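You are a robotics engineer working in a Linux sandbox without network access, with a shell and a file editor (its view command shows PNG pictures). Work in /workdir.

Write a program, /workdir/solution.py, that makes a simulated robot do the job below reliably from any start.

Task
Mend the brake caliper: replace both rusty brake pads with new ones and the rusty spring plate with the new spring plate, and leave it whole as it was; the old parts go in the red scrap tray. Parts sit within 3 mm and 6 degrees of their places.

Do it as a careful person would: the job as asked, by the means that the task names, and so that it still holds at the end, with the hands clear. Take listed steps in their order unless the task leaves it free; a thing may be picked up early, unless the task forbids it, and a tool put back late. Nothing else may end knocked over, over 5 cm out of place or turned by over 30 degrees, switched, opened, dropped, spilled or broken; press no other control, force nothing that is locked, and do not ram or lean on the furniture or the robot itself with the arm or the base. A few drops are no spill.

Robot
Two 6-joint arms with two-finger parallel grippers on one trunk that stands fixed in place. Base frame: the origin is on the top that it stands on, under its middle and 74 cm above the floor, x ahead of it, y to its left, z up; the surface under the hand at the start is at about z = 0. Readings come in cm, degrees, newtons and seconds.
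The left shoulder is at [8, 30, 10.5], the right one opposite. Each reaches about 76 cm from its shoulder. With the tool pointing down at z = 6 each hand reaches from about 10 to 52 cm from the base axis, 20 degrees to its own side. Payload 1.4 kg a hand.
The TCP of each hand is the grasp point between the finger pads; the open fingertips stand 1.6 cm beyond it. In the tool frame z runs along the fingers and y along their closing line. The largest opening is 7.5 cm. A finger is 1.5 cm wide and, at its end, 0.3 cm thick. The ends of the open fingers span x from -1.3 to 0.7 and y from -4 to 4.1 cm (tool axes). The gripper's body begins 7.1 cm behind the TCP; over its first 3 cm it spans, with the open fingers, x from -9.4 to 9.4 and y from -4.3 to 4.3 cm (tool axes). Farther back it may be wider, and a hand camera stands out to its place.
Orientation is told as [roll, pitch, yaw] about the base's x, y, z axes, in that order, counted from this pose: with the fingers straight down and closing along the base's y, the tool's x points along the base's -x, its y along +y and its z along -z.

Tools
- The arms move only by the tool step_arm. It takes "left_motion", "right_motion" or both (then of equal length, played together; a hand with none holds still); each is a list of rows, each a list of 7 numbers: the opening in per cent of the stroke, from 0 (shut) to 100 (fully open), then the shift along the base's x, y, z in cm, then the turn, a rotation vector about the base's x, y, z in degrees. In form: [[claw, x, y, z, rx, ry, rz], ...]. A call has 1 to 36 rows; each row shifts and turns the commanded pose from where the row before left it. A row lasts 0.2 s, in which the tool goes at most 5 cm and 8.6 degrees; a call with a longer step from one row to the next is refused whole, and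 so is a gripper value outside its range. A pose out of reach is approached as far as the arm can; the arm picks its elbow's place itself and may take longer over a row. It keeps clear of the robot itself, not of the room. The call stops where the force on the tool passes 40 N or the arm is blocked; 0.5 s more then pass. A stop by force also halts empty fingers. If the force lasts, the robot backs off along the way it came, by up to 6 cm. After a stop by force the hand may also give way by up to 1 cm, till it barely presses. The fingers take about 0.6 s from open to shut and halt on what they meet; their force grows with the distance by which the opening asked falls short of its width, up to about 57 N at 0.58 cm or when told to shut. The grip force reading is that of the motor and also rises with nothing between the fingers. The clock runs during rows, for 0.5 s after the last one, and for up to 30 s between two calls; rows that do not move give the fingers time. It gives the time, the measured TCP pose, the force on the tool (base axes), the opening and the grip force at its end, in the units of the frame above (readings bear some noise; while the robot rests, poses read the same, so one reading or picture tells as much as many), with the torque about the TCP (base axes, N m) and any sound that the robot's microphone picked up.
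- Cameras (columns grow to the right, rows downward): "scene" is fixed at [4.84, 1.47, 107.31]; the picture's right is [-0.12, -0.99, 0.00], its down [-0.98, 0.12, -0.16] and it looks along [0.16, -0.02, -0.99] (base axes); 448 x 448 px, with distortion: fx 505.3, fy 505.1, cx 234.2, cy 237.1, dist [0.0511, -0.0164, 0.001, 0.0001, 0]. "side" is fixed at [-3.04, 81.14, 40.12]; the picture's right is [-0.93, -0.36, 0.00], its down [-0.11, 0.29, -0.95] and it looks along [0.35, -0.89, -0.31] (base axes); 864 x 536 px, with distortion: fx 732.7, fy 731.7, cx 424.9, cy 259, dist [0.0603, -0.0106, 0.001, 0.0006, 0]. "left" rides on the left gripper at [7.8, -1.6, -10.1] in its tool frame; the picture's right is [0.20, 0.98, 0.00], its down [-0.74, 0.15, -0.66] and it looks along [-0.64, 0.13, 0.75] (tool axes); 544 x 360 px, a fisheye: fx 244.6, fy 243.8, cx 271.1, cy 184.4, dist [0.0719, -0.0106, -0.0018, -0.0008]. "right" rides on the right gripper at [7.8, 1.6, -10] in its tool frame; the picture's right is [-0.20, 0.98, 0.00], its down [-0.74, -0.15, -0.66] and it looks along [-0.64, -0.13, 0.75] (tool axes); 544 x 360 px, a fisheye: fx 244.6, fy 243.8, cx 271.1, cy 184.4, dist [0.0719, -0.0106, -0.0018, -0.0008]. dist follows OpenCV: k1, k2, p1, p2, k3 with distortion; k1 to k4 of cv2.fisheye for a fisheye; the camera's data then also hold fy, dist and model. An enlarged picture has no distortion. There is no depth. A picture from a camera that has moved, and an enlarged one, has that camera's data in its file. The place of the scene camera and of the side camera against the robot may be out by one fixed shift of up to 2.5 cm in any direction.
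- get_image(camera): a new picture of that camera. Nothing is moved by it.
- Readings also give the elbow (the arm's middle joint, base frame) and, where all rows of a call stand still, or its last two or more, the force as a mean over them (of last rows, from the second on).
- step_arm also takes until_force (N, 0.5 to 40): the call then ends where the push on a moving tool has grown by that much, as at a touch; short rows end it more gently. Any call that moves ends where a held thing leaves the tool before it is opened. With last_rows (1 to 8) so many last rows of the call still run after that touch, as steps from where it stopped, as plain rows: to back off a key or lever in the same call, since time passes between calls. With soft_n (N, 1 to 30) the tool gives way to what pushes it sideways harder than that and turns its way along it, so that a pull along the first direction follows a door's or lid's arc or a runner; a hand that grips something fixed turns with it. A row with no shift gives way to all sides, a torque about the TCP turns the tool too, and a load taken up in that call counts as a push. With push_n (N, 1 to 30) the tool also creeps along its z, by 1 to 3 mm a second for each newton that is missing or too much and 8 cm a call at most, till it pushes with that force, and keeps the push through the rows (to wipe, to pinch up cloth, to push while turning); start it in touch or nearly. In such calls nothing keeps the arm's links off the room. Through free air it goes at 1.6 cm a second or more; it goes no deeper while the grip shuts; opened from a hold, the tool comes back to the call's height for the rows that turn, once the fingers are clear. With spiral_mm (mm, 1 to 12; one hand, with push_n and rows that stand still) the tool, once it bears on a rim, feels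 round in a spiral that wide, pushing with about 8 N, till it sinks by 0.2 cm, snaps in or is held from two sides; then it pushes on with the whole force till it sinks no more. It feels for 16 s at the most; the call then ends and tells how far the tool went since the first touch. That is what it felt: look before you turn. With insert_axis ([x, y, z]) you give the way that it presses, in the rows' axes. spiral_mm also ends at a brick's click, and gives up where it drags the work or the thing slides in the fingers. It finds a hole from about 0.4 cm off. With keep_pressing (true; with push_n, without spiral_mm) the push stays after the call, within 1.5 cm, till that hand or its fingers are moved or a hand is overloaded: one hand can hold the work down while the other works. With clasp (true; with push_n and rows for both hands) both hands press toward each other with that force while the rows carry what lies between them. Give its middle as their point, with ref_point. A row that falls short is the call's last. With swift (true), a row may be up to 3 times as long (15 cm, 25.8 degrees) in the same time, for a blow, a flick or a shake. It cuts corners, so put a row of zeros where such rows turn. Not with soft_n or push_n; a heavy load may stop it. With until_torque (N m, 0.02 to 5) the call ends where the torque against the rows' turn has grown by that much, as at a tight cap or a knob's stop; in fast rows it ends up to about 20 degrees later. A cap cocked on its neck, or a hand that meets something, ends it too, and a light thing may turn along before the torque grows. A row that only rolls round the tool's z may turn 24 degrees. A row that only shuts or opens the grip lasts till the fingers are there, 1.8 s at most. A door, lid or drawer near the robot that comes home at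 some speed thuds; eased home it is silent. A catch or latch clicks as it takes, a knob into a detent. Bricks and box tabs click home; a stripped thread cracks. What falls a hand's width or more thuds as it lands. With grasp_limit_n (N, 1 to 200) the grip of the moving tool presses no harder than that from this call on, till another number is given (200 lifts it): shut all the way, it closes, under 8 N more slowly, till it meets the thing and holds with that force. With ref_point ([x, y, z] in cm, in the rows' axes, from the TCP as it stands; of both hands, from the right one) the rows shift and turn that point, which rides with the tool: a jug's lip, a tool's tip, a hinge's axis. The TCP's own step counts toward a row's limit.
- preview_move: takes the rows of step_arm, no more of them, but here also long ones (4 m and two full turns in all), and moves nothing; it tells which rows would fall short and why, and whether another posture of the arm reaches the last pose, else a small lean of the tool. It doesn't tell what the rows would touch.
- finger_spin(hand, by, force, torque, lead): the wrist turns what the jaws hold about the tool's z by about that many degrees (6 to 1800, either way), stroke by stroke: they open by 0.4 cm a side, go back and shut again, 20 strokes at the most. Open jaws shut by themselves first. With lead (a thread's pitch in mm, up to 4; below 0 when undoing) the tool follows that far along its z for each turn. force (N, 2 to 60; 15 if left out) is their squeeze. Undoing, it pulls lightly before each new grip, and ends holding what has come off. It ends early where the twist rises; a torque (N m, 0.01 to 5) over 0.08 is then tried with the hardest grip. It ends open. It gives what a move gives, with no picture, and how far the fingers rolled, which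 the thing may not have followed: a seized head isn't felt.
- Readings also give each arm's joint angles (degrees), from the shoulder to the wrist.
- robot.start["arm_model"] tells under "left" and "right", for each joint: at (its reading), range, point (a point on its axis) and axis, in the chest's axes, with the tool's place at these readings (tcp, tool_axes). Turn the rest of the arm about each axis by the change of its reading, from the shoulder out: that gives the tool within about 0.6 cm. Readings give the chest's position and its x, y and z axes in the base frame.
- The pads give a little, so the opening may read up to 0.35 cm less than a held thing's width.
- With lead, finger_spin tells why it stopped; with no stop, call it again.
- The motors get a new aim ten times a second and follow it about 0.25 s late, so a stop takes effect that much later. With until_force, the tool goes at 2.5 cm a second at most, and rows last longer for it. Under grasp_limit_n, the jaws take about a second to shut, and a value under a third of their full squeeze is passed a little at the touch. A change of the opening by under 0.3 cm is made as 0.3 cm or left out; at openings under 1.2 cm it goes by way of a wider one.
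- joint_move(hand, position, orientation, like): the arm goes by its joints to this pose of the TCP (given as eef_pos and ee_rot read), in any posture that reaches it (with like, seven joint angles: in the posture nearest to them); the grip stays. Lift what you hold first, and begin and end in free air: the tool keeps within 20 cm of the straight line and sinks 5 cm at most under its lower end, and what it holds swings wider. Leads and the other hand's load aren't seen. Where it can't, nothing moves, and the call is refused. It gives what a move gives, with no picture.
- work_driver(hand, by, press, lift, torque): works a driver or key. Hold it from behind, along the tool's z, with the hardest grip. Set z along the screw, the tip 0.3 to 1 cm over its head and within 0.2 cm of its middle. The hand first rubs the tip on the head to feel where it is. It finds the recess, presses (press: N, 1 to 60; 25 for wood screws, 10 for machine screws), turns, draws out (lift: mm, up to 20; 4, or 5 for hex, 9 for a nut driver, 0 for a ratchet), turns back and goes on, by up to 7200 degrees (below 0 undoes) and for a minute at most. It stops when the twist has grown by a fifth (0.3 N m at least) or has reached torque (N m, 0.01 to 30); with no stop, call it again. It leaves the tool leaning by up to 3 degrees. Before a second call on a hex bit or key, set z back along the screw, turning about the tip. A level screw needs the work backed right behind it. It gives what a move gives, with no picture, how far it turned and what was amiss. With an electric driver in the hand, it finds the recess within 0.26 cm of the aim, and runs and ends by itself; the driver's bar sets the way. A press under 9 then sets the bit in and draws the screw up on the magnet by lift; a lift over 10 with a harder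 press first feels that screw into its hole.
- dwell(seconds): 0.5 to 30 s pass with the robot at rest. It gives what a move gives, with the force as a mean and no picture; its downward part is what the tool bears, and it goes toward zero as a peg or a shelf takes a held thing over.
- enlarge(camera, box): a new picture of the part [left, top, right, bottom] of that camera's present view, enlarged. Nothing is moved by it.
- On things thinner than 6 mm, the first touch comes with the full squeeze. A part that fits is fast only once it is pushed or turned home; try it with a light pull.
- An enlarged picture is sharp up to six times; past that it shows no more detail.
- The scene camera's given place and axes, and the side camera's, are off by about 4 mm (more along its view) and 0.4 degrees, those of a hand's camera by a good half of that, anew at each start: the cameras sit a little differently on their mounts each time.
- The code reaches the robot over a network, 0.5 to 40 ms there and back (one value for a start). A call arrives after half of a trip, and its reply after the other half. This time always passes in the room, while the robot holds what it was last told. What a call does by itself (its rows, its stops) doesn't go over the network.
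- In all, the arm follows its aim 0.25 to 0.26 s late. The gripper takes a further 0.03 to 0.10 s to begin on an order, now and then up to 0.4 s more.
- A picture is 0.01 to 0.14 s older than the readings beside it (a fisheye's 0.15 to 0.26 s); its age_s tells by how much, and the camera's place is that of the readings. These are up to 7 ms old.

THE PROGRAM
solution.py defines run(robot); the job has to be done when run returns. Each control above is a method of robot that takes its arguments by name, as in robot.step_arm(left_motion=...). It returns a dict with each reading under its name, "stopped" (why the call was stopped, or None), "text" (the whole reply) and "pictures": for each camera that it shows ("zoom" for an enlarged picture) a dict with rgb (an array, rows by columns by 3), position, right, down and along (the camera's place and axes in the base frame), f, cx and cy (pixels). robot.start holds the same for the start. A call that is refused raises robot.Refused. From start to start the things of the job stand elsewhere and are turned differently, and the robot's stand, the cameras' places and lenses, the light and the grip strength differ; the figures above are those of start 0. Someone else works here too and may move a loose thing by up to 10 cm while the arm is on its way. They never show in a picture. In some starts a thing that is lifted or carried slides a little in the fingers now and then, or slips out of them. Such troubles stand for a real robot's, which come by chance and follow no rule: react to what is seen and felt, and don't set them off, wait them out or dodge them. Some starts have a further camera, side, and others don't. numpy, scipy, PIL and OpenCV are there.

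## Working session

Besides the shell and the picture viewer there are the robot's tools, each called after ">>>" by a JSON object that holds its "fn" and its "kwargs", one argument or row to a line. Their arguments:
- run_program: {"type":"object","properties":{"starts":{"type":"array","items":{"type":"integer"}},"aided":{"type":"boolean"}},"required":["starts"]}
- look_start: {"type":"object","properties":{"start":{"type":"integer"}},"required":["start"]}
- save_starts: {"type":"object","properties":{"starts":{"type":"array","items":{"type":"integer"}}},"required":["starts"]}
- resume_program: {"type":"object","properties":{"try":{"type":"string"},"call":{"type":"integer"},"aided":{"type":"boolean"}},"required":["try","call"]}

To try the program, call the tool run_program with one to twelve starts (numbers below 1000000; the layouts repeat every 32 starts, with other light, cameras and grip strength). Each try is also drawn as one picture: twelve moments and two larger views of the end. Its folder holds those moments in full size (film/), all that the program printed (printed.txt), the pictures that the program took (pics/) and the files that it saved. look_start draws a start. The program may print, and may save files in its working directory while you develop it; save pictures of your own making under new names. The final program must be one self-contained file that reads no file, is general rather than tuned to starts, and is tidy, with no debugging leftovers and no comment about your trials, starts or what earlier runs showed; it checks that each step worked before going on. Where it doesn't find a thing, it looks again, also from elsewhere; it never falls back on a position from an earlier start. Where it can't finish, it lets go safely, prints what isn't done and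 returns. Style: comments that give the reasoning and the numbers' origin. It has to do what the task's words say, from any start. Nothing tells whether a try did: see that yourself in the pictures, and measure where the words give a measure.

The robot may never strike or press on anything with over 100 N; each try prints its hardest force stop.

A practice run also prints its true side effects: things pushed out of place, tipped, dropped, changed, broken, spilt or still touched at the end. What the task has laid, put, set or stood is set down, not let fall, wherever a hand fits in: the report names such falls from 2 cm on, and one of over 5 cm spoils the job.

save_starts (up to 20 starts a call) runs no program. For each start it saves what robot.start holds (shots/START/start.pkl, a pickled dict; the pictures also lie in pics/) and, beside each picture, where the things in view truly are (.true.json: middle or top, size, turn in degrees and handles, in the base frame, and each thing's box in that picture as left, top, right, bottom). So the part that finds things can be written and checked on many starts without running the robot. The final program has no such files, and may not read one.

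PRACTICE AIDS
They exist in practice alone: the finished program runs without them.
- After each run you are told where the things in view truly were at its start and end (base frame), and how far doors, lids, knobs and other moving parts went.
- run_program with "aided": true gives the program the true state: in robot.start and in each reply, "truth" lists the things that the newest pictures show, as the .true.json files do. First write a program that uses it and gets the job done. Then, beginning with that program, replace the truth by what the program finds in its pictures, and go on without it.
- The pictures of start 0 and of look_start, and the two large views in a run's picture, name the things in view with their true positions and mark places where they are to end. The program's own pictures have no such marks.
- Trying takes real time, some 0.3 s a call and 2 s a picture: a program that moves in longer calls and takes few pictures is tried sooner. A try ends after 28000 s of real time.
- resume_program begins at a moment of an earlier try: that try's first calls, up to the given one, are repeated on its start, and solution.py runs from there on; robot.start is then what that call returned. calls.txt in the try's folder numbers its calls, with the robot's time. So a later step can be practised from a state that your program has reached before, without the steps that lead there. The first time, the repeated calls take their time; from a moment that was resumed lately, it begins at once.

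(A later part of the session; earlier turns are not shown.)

```bash
cd /workdir && ls && for f in src/*.py; do echo "=== $f"; cat $f; done
```

```text
__pycache__
dev
pics
runs
shots
solution.py
src
start0
=== src/a_geom.py
import cv2
import numpy as np
from scipy.spatial import ConvexHull
from scipy.spatial.transform import Rotation


# ---------------------------------------------------------------------------
# Poses (4 x 4 matrices; cm and degrees)
# ---------------------------------------------------------------------------

DOWN = np.diag([-1.0, 1.0, -1.0])  # the tool's axes at roll = pitch = yaw = 0


def rot(v):
    """The matrix of a rotation vector."""
    return cv2.Rodrigues(np.radians(np.asarray(v, float)))[0]


def rvec(R):
    """The rotation vector of a matrix."""
    return np.degrees(Rotation.from_matrix(R[:3, :3]).as_rotvec())


def pose(p=(0, 0, 0), R=None):
    T = np.eye(4)
    T[:3, 3] = p
    if R is not None:
        T[:3, :3] = R
    return T


def move(x=0.0, y=0.0, z=0.0):
    return pose((x, y, z))


def turn(x=0.0, y=0.0, z=0.0):
    return pose(R=rot((x, y, z)))


def flat(x, y, yaw, z=0.0):
    return pose((x, y, z), rot((0, 0, yaw)))


def inv(T):
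    return pose(-T[:3, :3].T @ T[:3, 3], T[:3, :3].T)


def apply(T, P):
    return np.asarray(P, float) @ T[:3, :3].T + T[:3, 3]


def yaw_of(T):
    return np.degrees(np.arctan2(T[1, 0] - T[0, 1], T[0, 0] + T[1, 1]))


def norm(v):
    return float(np.linalg.norm(v))


def unit(v):
    v = np.asarray(v, float)
    return v / (np.linalg.norm(v, axis=-1, keepdims=True) + 1e-12)


def square(M):
    """The rotation nearest to a matrix of rounded axes."""
    u, _, v = np.linalg.svd(np.asarray(M, float))
    return u @ v


def gap(A, B):
    """Shift and turn (in the frame that both are given in) from pose A to pose B."""
    return np.r_[B[:3, 3] - A[:3, 3], rvec(B[:3, :3] @ A[:3, :3].T)]


def nudge(T, d):
    """Pose T after the shift and turn d, the inverse of gap."""
    return pose(T[:3, 3] + d[:3], rot(d[3:]) @ T[:3, :3])


def twist(d):
    return pose(d[:3], rot(d[3:]))


def tilt_of(T):
    return np.degrees(np.arccos(np.clip(T[2, 2], -1, 1)))


=== src/b_cam.py
# ---------------------------------------------------------------------------
# Pictures
# ---------------------------------------------------------------------------

class Picture:
    """A picture with its lens model; T is the camera's pose (x right, y down, z along)."""

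    def __init__(self, data):
        self.rgb = np.ascontiguousarray(data["rgb"][..., :3])
        self.h, self.w = self.rgb.shape[:2]
        self.T = pose(data["position"], square(np.array([data["right"], data["down"], data["along"]]).T))
        self.f = np.array([data["f"], data.get("fy", data["f"])], float)
        self.c = np.array([data["cx"], data["cy"]], float)
        self.model = data.get("model")
        self.k = np.array(data.get("dist", [0] * 5), float)
        self._features = {}

    def _fisheye(self, t):
        t2, k = np.minimum(t * t, 2.5), self.k
        return 1 + t2 * (k[0] + t2 * (k[1] + t2 * (k[2] + t2 * k[3])))

    def pixels(self, X):
        """Where points, given in the camera's frame, appear."""
        if self.model == "fisheye":
            r = np.hypot(X[..., 0], X[..., 1]) + 1e-9
            t = np.arctan2(r, X[..., 2])
            return X[..., :2] * (t * self._fisheye(t) / r)[..., None] * self.f + self.c
        u = X[..., :2] / np.maximum(X[..., 2:], 1e-3)
        if self.model:
            k, x, y = self.k, u[..., :1], u[..., 1:]
            r2 = np.minimum(x * x + y * y, 1.5)
            skew = np.concatenate([2 * k[2] * x * y + k[3] * (r2 + 2 * x * x),
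                                   k[2] * (r2 + 2 * y * y) + 2 * k[3] * x * y], -1)
            u = u * (1 + r2 * (k[0] + r2 * (k[1] + r2 * k[4]))) + np.clip(skew, -0.02, 0.02)
        return u * self.f + self.c

    def project(self, P):
        return self.pixels(apply(inv(self.T), P))

    def rays(self, uv):
        """The unit directions, in the camera's frame, in which pixels look."""
        d = (np.asarray(uv, float) - self.c) / self.f
        if self.model == "fisheye":
            r = np.linalg.norm(d, axis=-1, keepdims=True) + 1e-9
            t = r
            for _ in range(7):
                t = r / self._fisheye(t)
            return np.concatenate([d / r * np.sin(t), np.cos(t)], -1)
        u, one = d, np.ones_like(d[..., :1])
        for _ in range(5 if self.model else 0):
            u = u + d - (self.pixels(np.concatenate([u, one], -1)) - self.c) / self.f
        return unit(np.concatenate([u, one], -1))

    def on_level(self, uv, z):
        """Where the pixels' rays meet the level plane at height z."""
        d = self.rays(uv) @ self.T[:3, :3].T
        return self.T[:3, 3] + d * (z - self.T[2, 3]) / np.minimum(d[..., 2:], -1e-3)

    def inside(self, uv, border=3):
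        ok = (uv[..., 0] > border) & (uv[..., 0] < self.w - 1 - border)
        ok &= (uv[..., 1] > border) & (uv[..., 1] < self.h - 1 - border)
        if self.model == "fisheye":  # the image circle ends just inside the picture's width
            ok &= np.linalg.norm(uv - self.c, axis=-1) < 0.48 * self.w
        return ok

    def features(self, blur):
        """Lightness, yellowness and redness; the last two hardly change with the light."""
        if blur not in self._features:
            rgb = cv2.GaussianBlur(self.rgb.astype(np.float32), (0, 0), blur)
            self._features[blur] = tint(rgb)
        return self._features[blur]


def tint(rgb):
    r, g, b = rgb[..., 0], rgb[..., 1], rgb[..., 2]
    mean = (r + g + b) / 3 + 20  # the 20 keeps the grain of dark parts down
    return np.stack([np.log(mean), (0.5 * (r + g) - b) / mean, (r - g) / mean], -1).astype(np.float32)


def sample(image, uv):
    """Bilinear lookup at an array (n, m, 2) of pixels."""
    uv = np.asarray(uv, np.float32)
    return cv2.remap(image, uv[..., 0], uv[..., 1], cv2.INTER_LINEAR, borderMode=cv2.BORDER_REPLICATE)


=== src/c_shape.py
# ---------------------------------------------------------------------------
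# Shapes: unions of convex solids
# ---------------------------------------------------------------------------

GREY, YELLOW, NAVY, BLUE, RUST, BLACK, STEEL, WOOD, RED, FINGER, VAGUE = range(11)
# Typical colours of those materials. VAGUE solids only hide things; their edges are not used.
TINTS = tint(np.array([(120, 120, 120), (180, 130, 25), (50, 70, 115), (25, 85, 190), (125, 72, 52),
                       (30, 30, 30), (180, 180, 180), (205, 165, 110), (170, 45, 45), (70, 70, 70),
                       (70, 70, 70)], np.float32))


class Shape:
    def __init__(self, solids):
        planes, first, ends, sides, material, corners = [], [], [], [], [], []
        for stuff, points in solids:
            hull = ConvexHull(points)
            eq = hull.equations
            same = (np.abs(eq[:, None] - eq[None]).max(-1) < 1e-5).argmax(1)
            kept, face = np.unique(same, return_inverse=True)
            for i, simplex in enumerate(hull.simplices):
                for k, j in enumerate(hull.neighbors[i]):
                    if i < j and face[i] != face[j] and stuff != VAGUE:
                        ends.append(np.delete(simplex, k) + len(corners))
                        sides.append((face[i] + len(planes), face[j] + len(planes)))
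            first.append(len(planes))
            planes.extend(eq[kept])
            material.extend([stuff] * len(kept))
            corners.extend(points)
        self.planes, self.first = np.array(planes, np.float32), np.array(first)
        self.ends, self.sides = np.array(ends, int).reshape(-1, 2), np.array(sides, int).reshape(-1, 2)
        self.material, self.corners = np.array(material), np.array(corners, float)
        self.solid = np.repeat(np.arange(len(first)), np.diff(np.r_[first, len(planes)]))
        self.middle = (self.corners.min(0) + self.corners.max(0)) / 2
        self.radius = np.linalg.norm(self.corners - self.middle, axis=1).max()

    def cast(self, origin, dirs):
        """Distance to the first hit (inf for none) and the plane hit, for rays in the shape's frame."""
        depth, plane = np.full(len(dirs), np.inf), np.zeros(len(dirs), int)
        to = self.middle - origin
        along = dirs @ to
        near = np.flatnonzero((to @ to - along ** 2 < self.radius ** 2) & (along > -self.radius))
        height = (self.planes[:, :3] @ origin + self.planes[:, 3]).astype(np.float32)
        for i in range(0, len(near), 2000):
            part = near[i:i + 2000]
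            rate = self.planes[:, :3] @ dirs[part].T.astype(np.float32)
            rate[np.abs(rate) < 1e-7] = 1e-7
            t = -height[:, None] / rate
            into = np.where(rate < 0, t, -np.inf)
            enter = np.maximum.reduceat(into, self.first)
            leave = np.minimum.reduceat(np.where(rate > 0, t, np.inf), self.first)
            enter[(enter > leave) | (enter < 0)] = np.inf
            solid = enter.argmin(0)
            depth[part] = enter.min(0)
            plane[part] = np.where(self.solid[:, None] == solid, into, -np.inf).argmax(0)
        return depth, plane

    def distance(self, P):
        """A lower bound of the points' distance from the shape; negative inside it."""
        height = self.planes[:, :3] @ P.T + self.planes[:, 3:]
        return np.maximum.reduceat(height, self.first).min(0)


def block(stuff, x, y, z):
    return [(stuff, np.array([(a, b, c) for a in x for b in y for c in z], float))]


def plate(stuff, x, profile):
    """A convex profile of (y, z) points, drawn out along x."""
    return [(stuff, np.array([(a, b, c) for a in x for b, c in profile], float))]


def bevelled(stuff, x, y, z, bevel):
    """A block with its upper edges cut off."""
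    top = block(stuff, (x[0] + bevel, x[1] - bevel), (y[0] + bevel, y[1] - bevel), z[1:])[0][1]
    return [(stuff, np.vstack([block(stuff, x, y, (z[0], z[1] - bevel))[0][1], top]))]


def turned(stuff, rings, y, z, n=20):
    """A body of revolution about a line along x; rings are (x, radius)."""
    a = np.arange(n) * 2 * np.pi / n
    return [(stuff, np.vstack([np.c_[np.full(n, x), y + r * np.cos(a), z + r * np.sin(a)] for x, r in rings]))]


def mirrored(solids, *axes):
    for axis in axes:
        flip = np.where(np.arange(3) == axis, -1, 1)
        solids = solids + [(stuff, points * flip) for stuff, points in solids]
    return solids


def placed(solids, T):
    return [(stuff, apply(T, points)) for stuff, points in solids]


=== src/e_track.py
# ---------------------------------------------------------------------------
# Fitting shapes to pictures by their edges
# ---------------------------------------------------------------------------

def cast(things, dirs):
    """Depth, material and normal of what rays meet; things are (shape, pose in the camera's frame)."""
    depth, stuff, normal = np.full(len(dirs), np.inf), np.full(len(dirs), GREY), np.zeros((len(dirs), 3))
    for shape, T in things:
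        d, plane = shape.cast(inv(T)[:3, 3], dirs @ T[:3, :3])
        hit = d < depth
        depth[hit], stuff[hit] = d[hit], shape.material[plane[hit]]
        normal[hit] = shape.planes[plane[hit], :3] @ T[:3, :3].T
    return depth, stuff, normal


class Edges:
    """Points along those edges of a shape that a picture should show."""

    def __init__(self, pic, shape, T, others=(), count=500):
        eye = inv(T)[:3, 3]
        facing = (shape.planes[:, :3] @ eye + shape.planes[:, 3] > 0)[shape.sides]
        normals = shape.planes[shape.sides, :3]
        sharp = (normals[:, 0] * normals[:, 1]).sum(1) < 0.88
        ends = shape.ends[(facing[:, 0] != facing[:, 1]) | (facing.all(1) & sharp)]
        # Cut the edges finely, then thin the pieces in view out to an even spacing in the picture.
        a, b = shape.corners[ends[:, 0]], shape.corners[ends[:, 1]]
        length = np.linalg.norm(b - a, axis=1)
        away = max(norm(eye - shape.middle) - 0.5 * shape.radius, 6.0)
        pieces = np.ceil(length / max(3 * away / pic.f[0], 0.04)).astype(int)
        edge = np.repeat(np.arange(len(ends)), pieces)
        share = (np.arange(len(edge)) - np.repeat(np.cumsum(pieces) - pieces, pieces) + 0.5) / pieces[edge]
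        step = (b - a)[edge]
        P = a[edge] + step * share[:, None]
        X = apply(T, P)
        uv = pic.pixels(X)
        tangent = pic.pixels(apply(T, P + step / pieces[edge, None])) - uv
        size = np.linalg.norm(tangent, axis=1) * (pic.inside(uv, 5) & (X[:, 2] > 1))
        spacing = max(size.sum() / (2.2 * count), 2.5)
        keep = np.flatnonzero(np.diff(np.floor(np.r_[0, np.cumsum(size)] / spacing)) > 0)
        P, X, uv, across = P[keep], X[keep], uv[keep], unit(tangent[keep, ::-1] * (1, -1))
        # An edge shows where nothing hides it and the two sides of it differ.
        things, far = [(shape, T), *others], np.linalg.norm(X, axis=1)
        side = max(0.6, 0.02 * pic.f[0] / away)
        d0, s0, n0 = cast(things, pic.rays(uv - side * across))
        d1, s1, n1 = cast(things, pic.rays(uv + side * across))
        near = np.minimum(d0, d1)
        jump = np.maximum(d0, d1) > near + 0.5
        shows = (np.abs(near - far) < 0.1 + 5 * side * far / pic.f[0])
        shows &= jump | (s0 != s1) | ((n0 * n1).sum(1) < 0.88)
        self.P, self.uv, self.across = P[shows], uv[shows], across[shows]
        self.source = ends[edge[keep]][shows], share[keep][shows]
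        self.before, self.after = s0[shows], s1[shows]
        self.change = TINTS[self.after] - TINTS[self.before]
        self.spacing = spacing

    def strength(self, slope):
        """How well slopes (point, place, feature) across the edges suit the materials beside them."""
        hue = self.change[:, 1:]
        coloured = np.linalg.norm(hue, axis=1) > 0.25
        along = (slope[..., 1:] * unit(hue)[:, None].astype(np.float32)).sum(-1)
        light = np.abs(slope[..., 0])
        # Between colours, the hue must change the right way; elsewhere any change counts.
        by_hue = np.maximum(along + 0.25 * light, 0)
        by_light = np.sqrt(light ** 2 + 0.3 * (slope[..., 1:] ** 2).sum(-1))
        return np.where(coloured[:, None], by_hue, 0.8 * by_light)

    def candidates(self, pic, reach, blur):
        """The offsets (pixels) and weights of the likely edges across each point."""
        step = max(0.5, blur / 2)
        at = np.arange(-np.ceil(reach / step) - 2, np.ceil(reach / step) + 3) * step
        line = self.uv[:, None] + at[None, :, None] * self.across[:, None]
        aside = (self.across[:, ::-1] * (1, -1) * min(0.33 * self.spacing, 3))[:, None]
        image = pic.features(blur)
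        profile = sum(sample(image, line + k * aside) for k in (-1, 0, 1)) / 3
        s = self.strength((profile[:, 2:] - profile[:, :-2]) * (1.25 * (blur + 0.5) / step))
        left, mid, right = s[:, :-2], s[:, 1:-1], s[:, 2:]
        peak = (mid > left) & (mid >= right) & pic.inside(line[:, 2:-2], 1)
        offset = at[2:-2] + step * 0.5 * (left - right) / np.minimum(left - 2 * mid + right, -1e-9)
        weight = np.where(peak, mid ** 2 / (mid ** 2 + 0.12 ** 2), 0)
        best = np.argsort(-weight, axis=1)[:, :6]
        return np.take_along_axis(np.where(peak, offset, 0), best, 1), np.take_along_axis(weight, best, 1)

    def rates(self, pic, T, moved):
        """Pixels across each edge by which it goes when pose T becomes one of the poses 'moved'."""
        base = pic.pixels(apply(T, self.P))
        return np.stack([((pic.pixels(apply(M, self.P)) - base) * self.across).sum(1) for M in moved], 1)


def match(offset, weight, at, width):
    """Each point's likeliest edge offset near 'at', and the belief that there is one."""
    like = weight * np.exp(-0.5 * ((offset - at[:, None]) / width) ** 2)
    total = like.sum(1)
    return (like * offset).sum(1) / (total + 1e-9), total / (total + 0.15), like.max(1)


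=== src/f_chain.py
# ---------------------------------------------------------------------------
# An arm's geometry
# ---------------------------------------------------------------------------

JOINTS = [0, 1, 3, 4, 5, 6]  # the third of the seven readings is no joint


def read_pose(reply, side):
    R = Rotation.from_euler("xyz", reply[side + "_ee_rot"], degrees=True).as_matrix()
    return pose(reply[side + "_eef_pos"], R @ DOWN)


def tool(p, yaw, lean=0.0, roll=0.0):
    """A tool pose: the hand camera looks along 'yaw', and the fingers lean that way."""
    return pose(p, rot((0, 0, yaw)) @ rot((0, -lean, 0)) @ rot((roll, 0, 0)) @ DOWN)


class Chain:
    def __init__(self, start, side):
        model, chest = start["arm_model"][side], pose(start["chest position"], square(np.array(start["chest axes"]).T))
        self.home = np.array(model["at"])[JOINTS]
        self.low, self.high = np.array(model["range"])[JOINTS].T
        self.points = apply(chest, np.array(model["point"])[JOINTS])
        self.axes = unit(np.array(model["axis"])[JOINTS]) @ chest[:3, :3].T
        self.rest = chest @ pose(model["tcp"], square(np.array(model["tool_axes"]).T))
        self.base = self.points[0]

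    def walk(self, q):
        """The tool's pose, and each joint's point and axis, at joint angles q."""
        R, p, points, axes = np.eye(3), np.zeros(3), [], []
        for point, axis, angle in zip(self.points, self.axes, q - self.home):
            points.append(R @ point + p)
            axes.append(R @ axis)
            R = R @ rot(axis * angle)
            p = points[-1] - R @ point
        return pose(p, R) @ self.rest, np.array(points), np.array(axes)

    def forward(self, q):
        return self.walk(q)[0]

    def margin(self, q):
        return np.minimum(q - self.low, self.high - q).min()

    def solve(self, T, q=None):
        """Joint angles for pose T, and their least distance from a limit (very low if out of reach)."""
        if q is None:
            q = self.home.copy()
            to, was = T[:3, 3] - 24 * T[:3, 2] - self.base, self.rest[:3, 3] - self.base
            q[0] += np.degrees(np.arctan2(to[1], to[0]) - np.arctan2(was[1], was[0])) * self.axes[0, 2]
        q = np.array(q, float)
        for _ in range(30):
            F, points, axes = self.walk(q)
            d = gap(F, T)
            miss = np.r_[d[:3], 20 * np.radians(d[3:])]  # a radian counts as the hand's length
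            if norm(miss) < 0.005:
                return q, self.margin(q)
            J = np.vstack([np.cross(axes, F[:3, 3] - points).T, 20 * axes.T])
            step = np.degrees(np.linalg.solve(J.T @ J + 0.3 * np.eye(6), J.T @ miss))
            q += step * min(1, 30 / np.abs(step).max())
        return q, -90.0
```

```bash
cd /workdir && for f in dev/lib.py dev/model0.py dev/fit0.py dev/x_base.py dev/mk.sh; do echo "=== $f"; cat $f; done
```

```text
=== dev/lib.py
import glob,pickle,sys,time,json,os
from PIL import Image
for _f in sorted(glob.glob('/workdir/src/*.py')): exec(compile(open(_f).read(),_f,'exec'))
np.set_printoptions(precision=2,suppress=True,linewidth=170)
def draw(pic,shape,T,others=(),scale=1,img=None,count=2500,col=(0,255,0)):
    e=Edges(pic,shape,T,others,count)
    im=cv2.resize(pic.rgb,None,fx=scale,fy=scale,interpolation=cv2.INTER_CUBIC) if img is None else img
    for u in (e.uv+.5)*scale-.5: im[int(round(u[1])),int(round(u[0]))]=col
    return im
def mont(ims,cols,out='/workdir/dev/m.png'):
    w=max(i.shape[1] for i in ims);h=max(i.shape[0] for i in ims)
    W=np.zeros((h*((len(ims)+cols-1)//cols),w*cols,3),np.uint8)
    for j,i in enumerate(ims): W[(j//cols)*h:(j//cols)*h+i.shape[0],(j%cols)*w:(j%cols)*w+i.shape[1]]=i
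    Image.fromarray(W).save(out)
def true_pose(truth,name,k=0):
    t=[x for x in truth if x['name']==name][k]
    return flat(t['centre'][0],t['centre'][1],t['yaw'])
=== dev/model0.py
P0=dict(bx=8.4,by=8.7,bz=0.95,bb=0.12,wi=2.7,wo=3.9,wy0=5.2,wz1=4.0,wy1=7.2,wz2=8.5,wy2=6.5,wt=9.4,wy3=3.2,wz3=9.0,wy4=2.85,wz4=5.9,wy5=1.8,wz5=4.8,
 bri=5.15,brz=7.0,brt=9.2,brc=0.3,bro=7.2,brz2=8.4,bry2=6.5,ab=6.2,abx=1.2,
 ky=3.8,kz=4.2,kr=2.0,kx1=5.6,kx2=6.3,kr2=1.6,dx=0.9,dy=8.0,dz=6.6,hy=6.33,hz=6.5,hr=0.68,hx=4.35,
 pw=5.0,pt=0.5,pz1=5.2,pe1=2.8,pe2=4.85,pez=6.6,pec=0.4,tw=1.2,tz=8.8,tc=0.4,tz2=6.1,tw2=1.8,pz2=5.25,pbc=0.4,lt=1.0,ly=4.65,lz0=0.3,lz=4.4,lb=0.12,padx=2.55,padz=2.8,
 pr=0.275,ph=0.65,phl=2.2,pl=8.5,ptip=0.6,pinx=4.05,pinz=8.4,piny=3.8,
 sx=0.85,sy=0.78,sz=3.4,cx=1.95,cy0=0.85,cy1=1.65,st=0.1,swy=2.0,swz=0.7,swe=4.9,swz2=0.7,swx=0.87,sprz=7.2,
 ox=5.0,oy=5.6,oz=2.4,oi=3.75,om=1.85,ob=0.1,hpx=3.55)
def caliper(p):
    g=type('G',(),p)
    wall=plate(YELLOW,(g.wi,g.wo),[(g.wy4,g.bz),(g.wy0,g.bz),(g.wy1,g.wz1),(g.wy1,g.wz2),(g.wy2,g.wt),(g.wy3,g.wt),(g.wy4,g.wz3)])
    wall+=plate(YELLOW,(g.wi,g.wo),[(g.wy5,g.bz),(g.wy4,g.bz),(g.wy4,g.wz4),(g.wy5,g.wz5)])
    wall+=turned(YELLOW,[(g.wo,g.kr),(g.kx1,g.kr),(g.kx2,g.kr2)],g.ky,g.kz)
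    wall+=turned(BLACK,[(g.wo,g.hr),(g.hx,g.hr)],g.hy,g.hz,6)
    wall+=block(YELLOW,(g.abx,g.wi),(g.bri,g.ab),(g.bz,g.brz))
    br=plate(YELLOW,(-g.wi,g.wi),[(g.bri,g.brz),(g.bro,g.brz),(g.bro,g.brz2),(g.bry2,g.brt),(g.bri+g.brc,g.brt),(g.bri,g.brt-g.brc)])
    return (bevelled(NAVY,(-g.bx,g.bx),(-g.by,g.by),(0,g.bz),g.bb)+mirrored(wall,0,1)+mirrored(br,1)
      +mirrored(block(YELLOW,(g.wi,g.wo),(-g.wy5,g.wy5),(g.bz,g.wz5)),0)+block(BLACK,(-g.dx,g.dx),(-g.dy,g.dy),(g.bz,g.dz)))
def pad(p,c):
    g=type('G',(),p); x=(-g.pt,0)
    s=plate(c,x,[(-g.pw+g.pbc,0),(g.pw-g.pbc,0),(g.pw,g.pbc),(-g.pw,g.pbc),(g.pw,g.pz1),(-g.pw,g.pz1),(g.pe2,g.pz2+.15),(-g.pe2,g.pz2+.15)][:6])
    s+=plate(c,x,[(-g.tw,g.pz1),(g.tw,g.pz1),(g.tw,g.tz-g.tc),(g.tw-g.tc,g.tz),(g.tc-g.tw,g.tz),(-g.tw,g.tz-g.tc)])
    h=plate(c,x,[(g.tw,g.pz1),(g.tw2,g.pz1),(g.tw,g.tz2)])
    h+=plate(c,x,[(g.pe1,g.pz1),(g.pe2,g.pz1),(g.pe2,g.pez-g.pec),(g.pe2-g.pec,g.pez),(g.pe1+g.pec,g.pez),(g.pe1,g.pez-g.pec)])
    return s+mirrored(h,1)+bevelled(BLACK,(-g.pt-g.lt,-g.pt),(-g.ly,g.ly),(g.lz0,g.lz),g.lb)
def pin(p):
    g=type('G',(),p)
    return turned(BLACK,[(0,g.ph),(g.phl,g.ph)],0,0)+turned(STEEL,[(0,g.pr),(g.ptip-g.pl,g.pr),(-g.pl,0.04)],0,0)
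def spring(p,c):
    g=type('G',(),p)
    h=block(c,(-g.cx,g.cx),(g.cy0,g.cy1),(0,g.st))+plate(c,(-g.swx,g.swx),[(g.cy1,0),(g.cy1-g.st,g.st),(g.swy-.05,g.swz),(g.swy,g.swz-g.st)])
    h+=plate(c,(-g.swx,g.swx),[(g.swy-.05,g.swz),(g.swy,g.swz-g.st),(g.swe,g.swz2-g.st),(g.swe,g.swz2)])
    return block(c,(-g.sx,g.sx),(-g.sy,g.sy),(0,g.sz))+mirrored(h,1)
def holder(p):
    g=type('G',(),p); y=(-g.oy,g.oy)
    return block(WOOD,(-g.ox,g.ox),y,(0,0.4))+bevelled(WOOD,(-g.om,g.om),y,(0.4,g.oz),g.ob)+mirrored(bevelled(WOOD,(g.oi,g.ox),y,(0.4,g.oz),g.ob),0)
def assembly(p):
    g=type('G',(),p); s=caliper(p)+mirrored(placed(pad(p,RUST),move(g.padx,0,g.padz)),0)
    return s+mirrored(placed(pin(p),move(g.pinx,g.piny,g.pinz)),1)+placed(spring(p,RUST),move(0,0,g.sprz))
def rack(p):
    return holder(p)+mirrored(placed(pad(p,BLUE),move(p['hpx'],0,0.4)),0)
=== dev/fit0.py
exec(open('/workdir/dev/lib.py').read()); exec(open('/workdir/dev/model0.py').read())
def shift_search(pic,shape,T,reach,blur,others=()):
    e=Edges(pic,shape,T,others,400); F=pic.features(blur)
    gx=cv2.Sobel(F,cv2.CV_32F,1,0)*(2.5*(blur+.5)/8); gy=cv2.Sobel(F,cv2.CV_32F,0,1)*(2.5*(blur+.5)/8)
    a=np.arange(-reach,reach+1,blur); D=np.stack(np.meshgrid(a,a),-1).reshape(-1,2)
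    uv=e.uv[:,None]+D[None]; n=e.across.astype(np.float32)
    s=e.strength(sample(gx,uv)*n[:,:1,None]+sample(gy,uv)*n[:,1:,None])
    sc=(s*s/(s*s+.15**2)).mean(0); d=D[sc.argmax()]
    c=e.uv.mean(0); r0,r1=pic.rays(c),pic.rays(c+d)
    return pose(R=rot(np.degrees(np.cross(r0,r1))))@T
def refine(pic,shape,T,widths,others=(),prior=(1,1,1,3,3,3)):
    T0=T
    for w in widths:
        e=Edges(pic,shape,T,others,900); off,wt=e.candidates(pic,2.5*w,max(0.7,w/3))
        J=e.rates(pic,T,[T@twist(d) for d in np.eye(6)*0.01])/0.01
        x=np.zeros(6); x0=gap(np.eye(4),inv(T0)@T); L=np.diag(1/np.square(prior))
        for k in range(6):
            d,b,q=match(off,wt,J@x,w*(1-0.07*k)); b=b/(w*w*10)
            x=np.linalg.solve(J.T@(J*b[:,None])+L,J.T@(b*d)-L@x0)
        T=T@twist(x)
    return T,q.mean()
if __name__=='__main__':
    S=Shape(assembly(P0)); ims=[]
    for f in ['runs/006_start29/cal_side.pkl','runs/006_start24/cal_side.pkl','runs/006_start5/cal_side.pkl','runs/006_start30/cal_side.pkl']:
        d=pickle.load(open(f,'rb')); pic=Picture(d); T=inv(pic.T)@true_pose(d['truth'],'rusty spring plate')
        t=time.time(); T=shift_search(pic,S,T,100,4); t1=time.time(); T,q=refine(pic,S,T,[6,4,2.5,1.5],prior=(2,2,2,.5,.5,.5)); print(q,t1-t,time.time()-t1)
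        ims.append(draw(pic,S,T))
    mont(ims,2)
=== dev/x_base.py
import pickle, time
from PIL import Image
np.set_printoptions(precision=2,suppress=True,linewidth=170)
class Hand:
    def __init__(s,robot,h):
        s.robot=robot; s.h=h; s.r=robot.start; s.T=read_pose(s.r,h); s.cmd=s.T.copy(); s.claw=100
        s.chain=Chain(robot.start,h); s.q=s.chain.home.copy()
    def rows(s,rows,**k):
        s.r=s.robot.step_arm(**{s.h+'_motion':[[float(x) for x in r] for r in rows]},**k); s.T=read_pose(s.r,s.h); s.q=np.array(s.r[s.h+'_joint angles'])[JOINTS]
        for r in rows: s.cmd=nudge(s.cmd,np.array(r[1:]))
        if s.r['stopped']: print('STOP',s.r['stopped'])
        for l in s.r['text'].split('\n'):
            if 'reach' in l or 'sound' in l: print(l)
    def go(s,*Ts,v=3,w=7,rest=1,**k):
        rows=[]; A=s.cmd
        for T in Ts:
            d=gap(A,T); n=max(1,int(np.ceil(max(norm(d[:3])/v,norm(d[3:])/w))))
            rows+=[[s.claw,*(d/n)]]*n; A=T
        rows+=[[s.claw,0,0,0,0,0,0]]*rest
        for i in range(0,len(rows),36): s.rows(rows[i:i+36],**k)
    def jgo(s,T,zmin=15):
        q0=s.chain.solve(s.cmd,s.q)[0]; q1=s.chain.solve(T)[0]; n=int(np.abs(q1-q0).max()/5)+1
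        s.go(*[s.chain.forward(q0+(q1-q0)*k/n) for k in range(1,n+1)],v=4,w=8,rest=2)
    def show(s,t=''):
        print(t,'t',s.r['clock'],'p',s.T[:3,3],'e',gap(s.cmd,s.T),'F',s.r[s.h+'_ft_force'],'gap',s.r[s.h+'_finger_gap'])
def save(p,name,**extra):
    pickle.dump({**p,**extra},open(name+'.pkl','wb'))
=== dev/mk.sh
#!/bin/bash
cd /workdir; cat "$@" > solution.py; python3 -m py_compile solution.py
```

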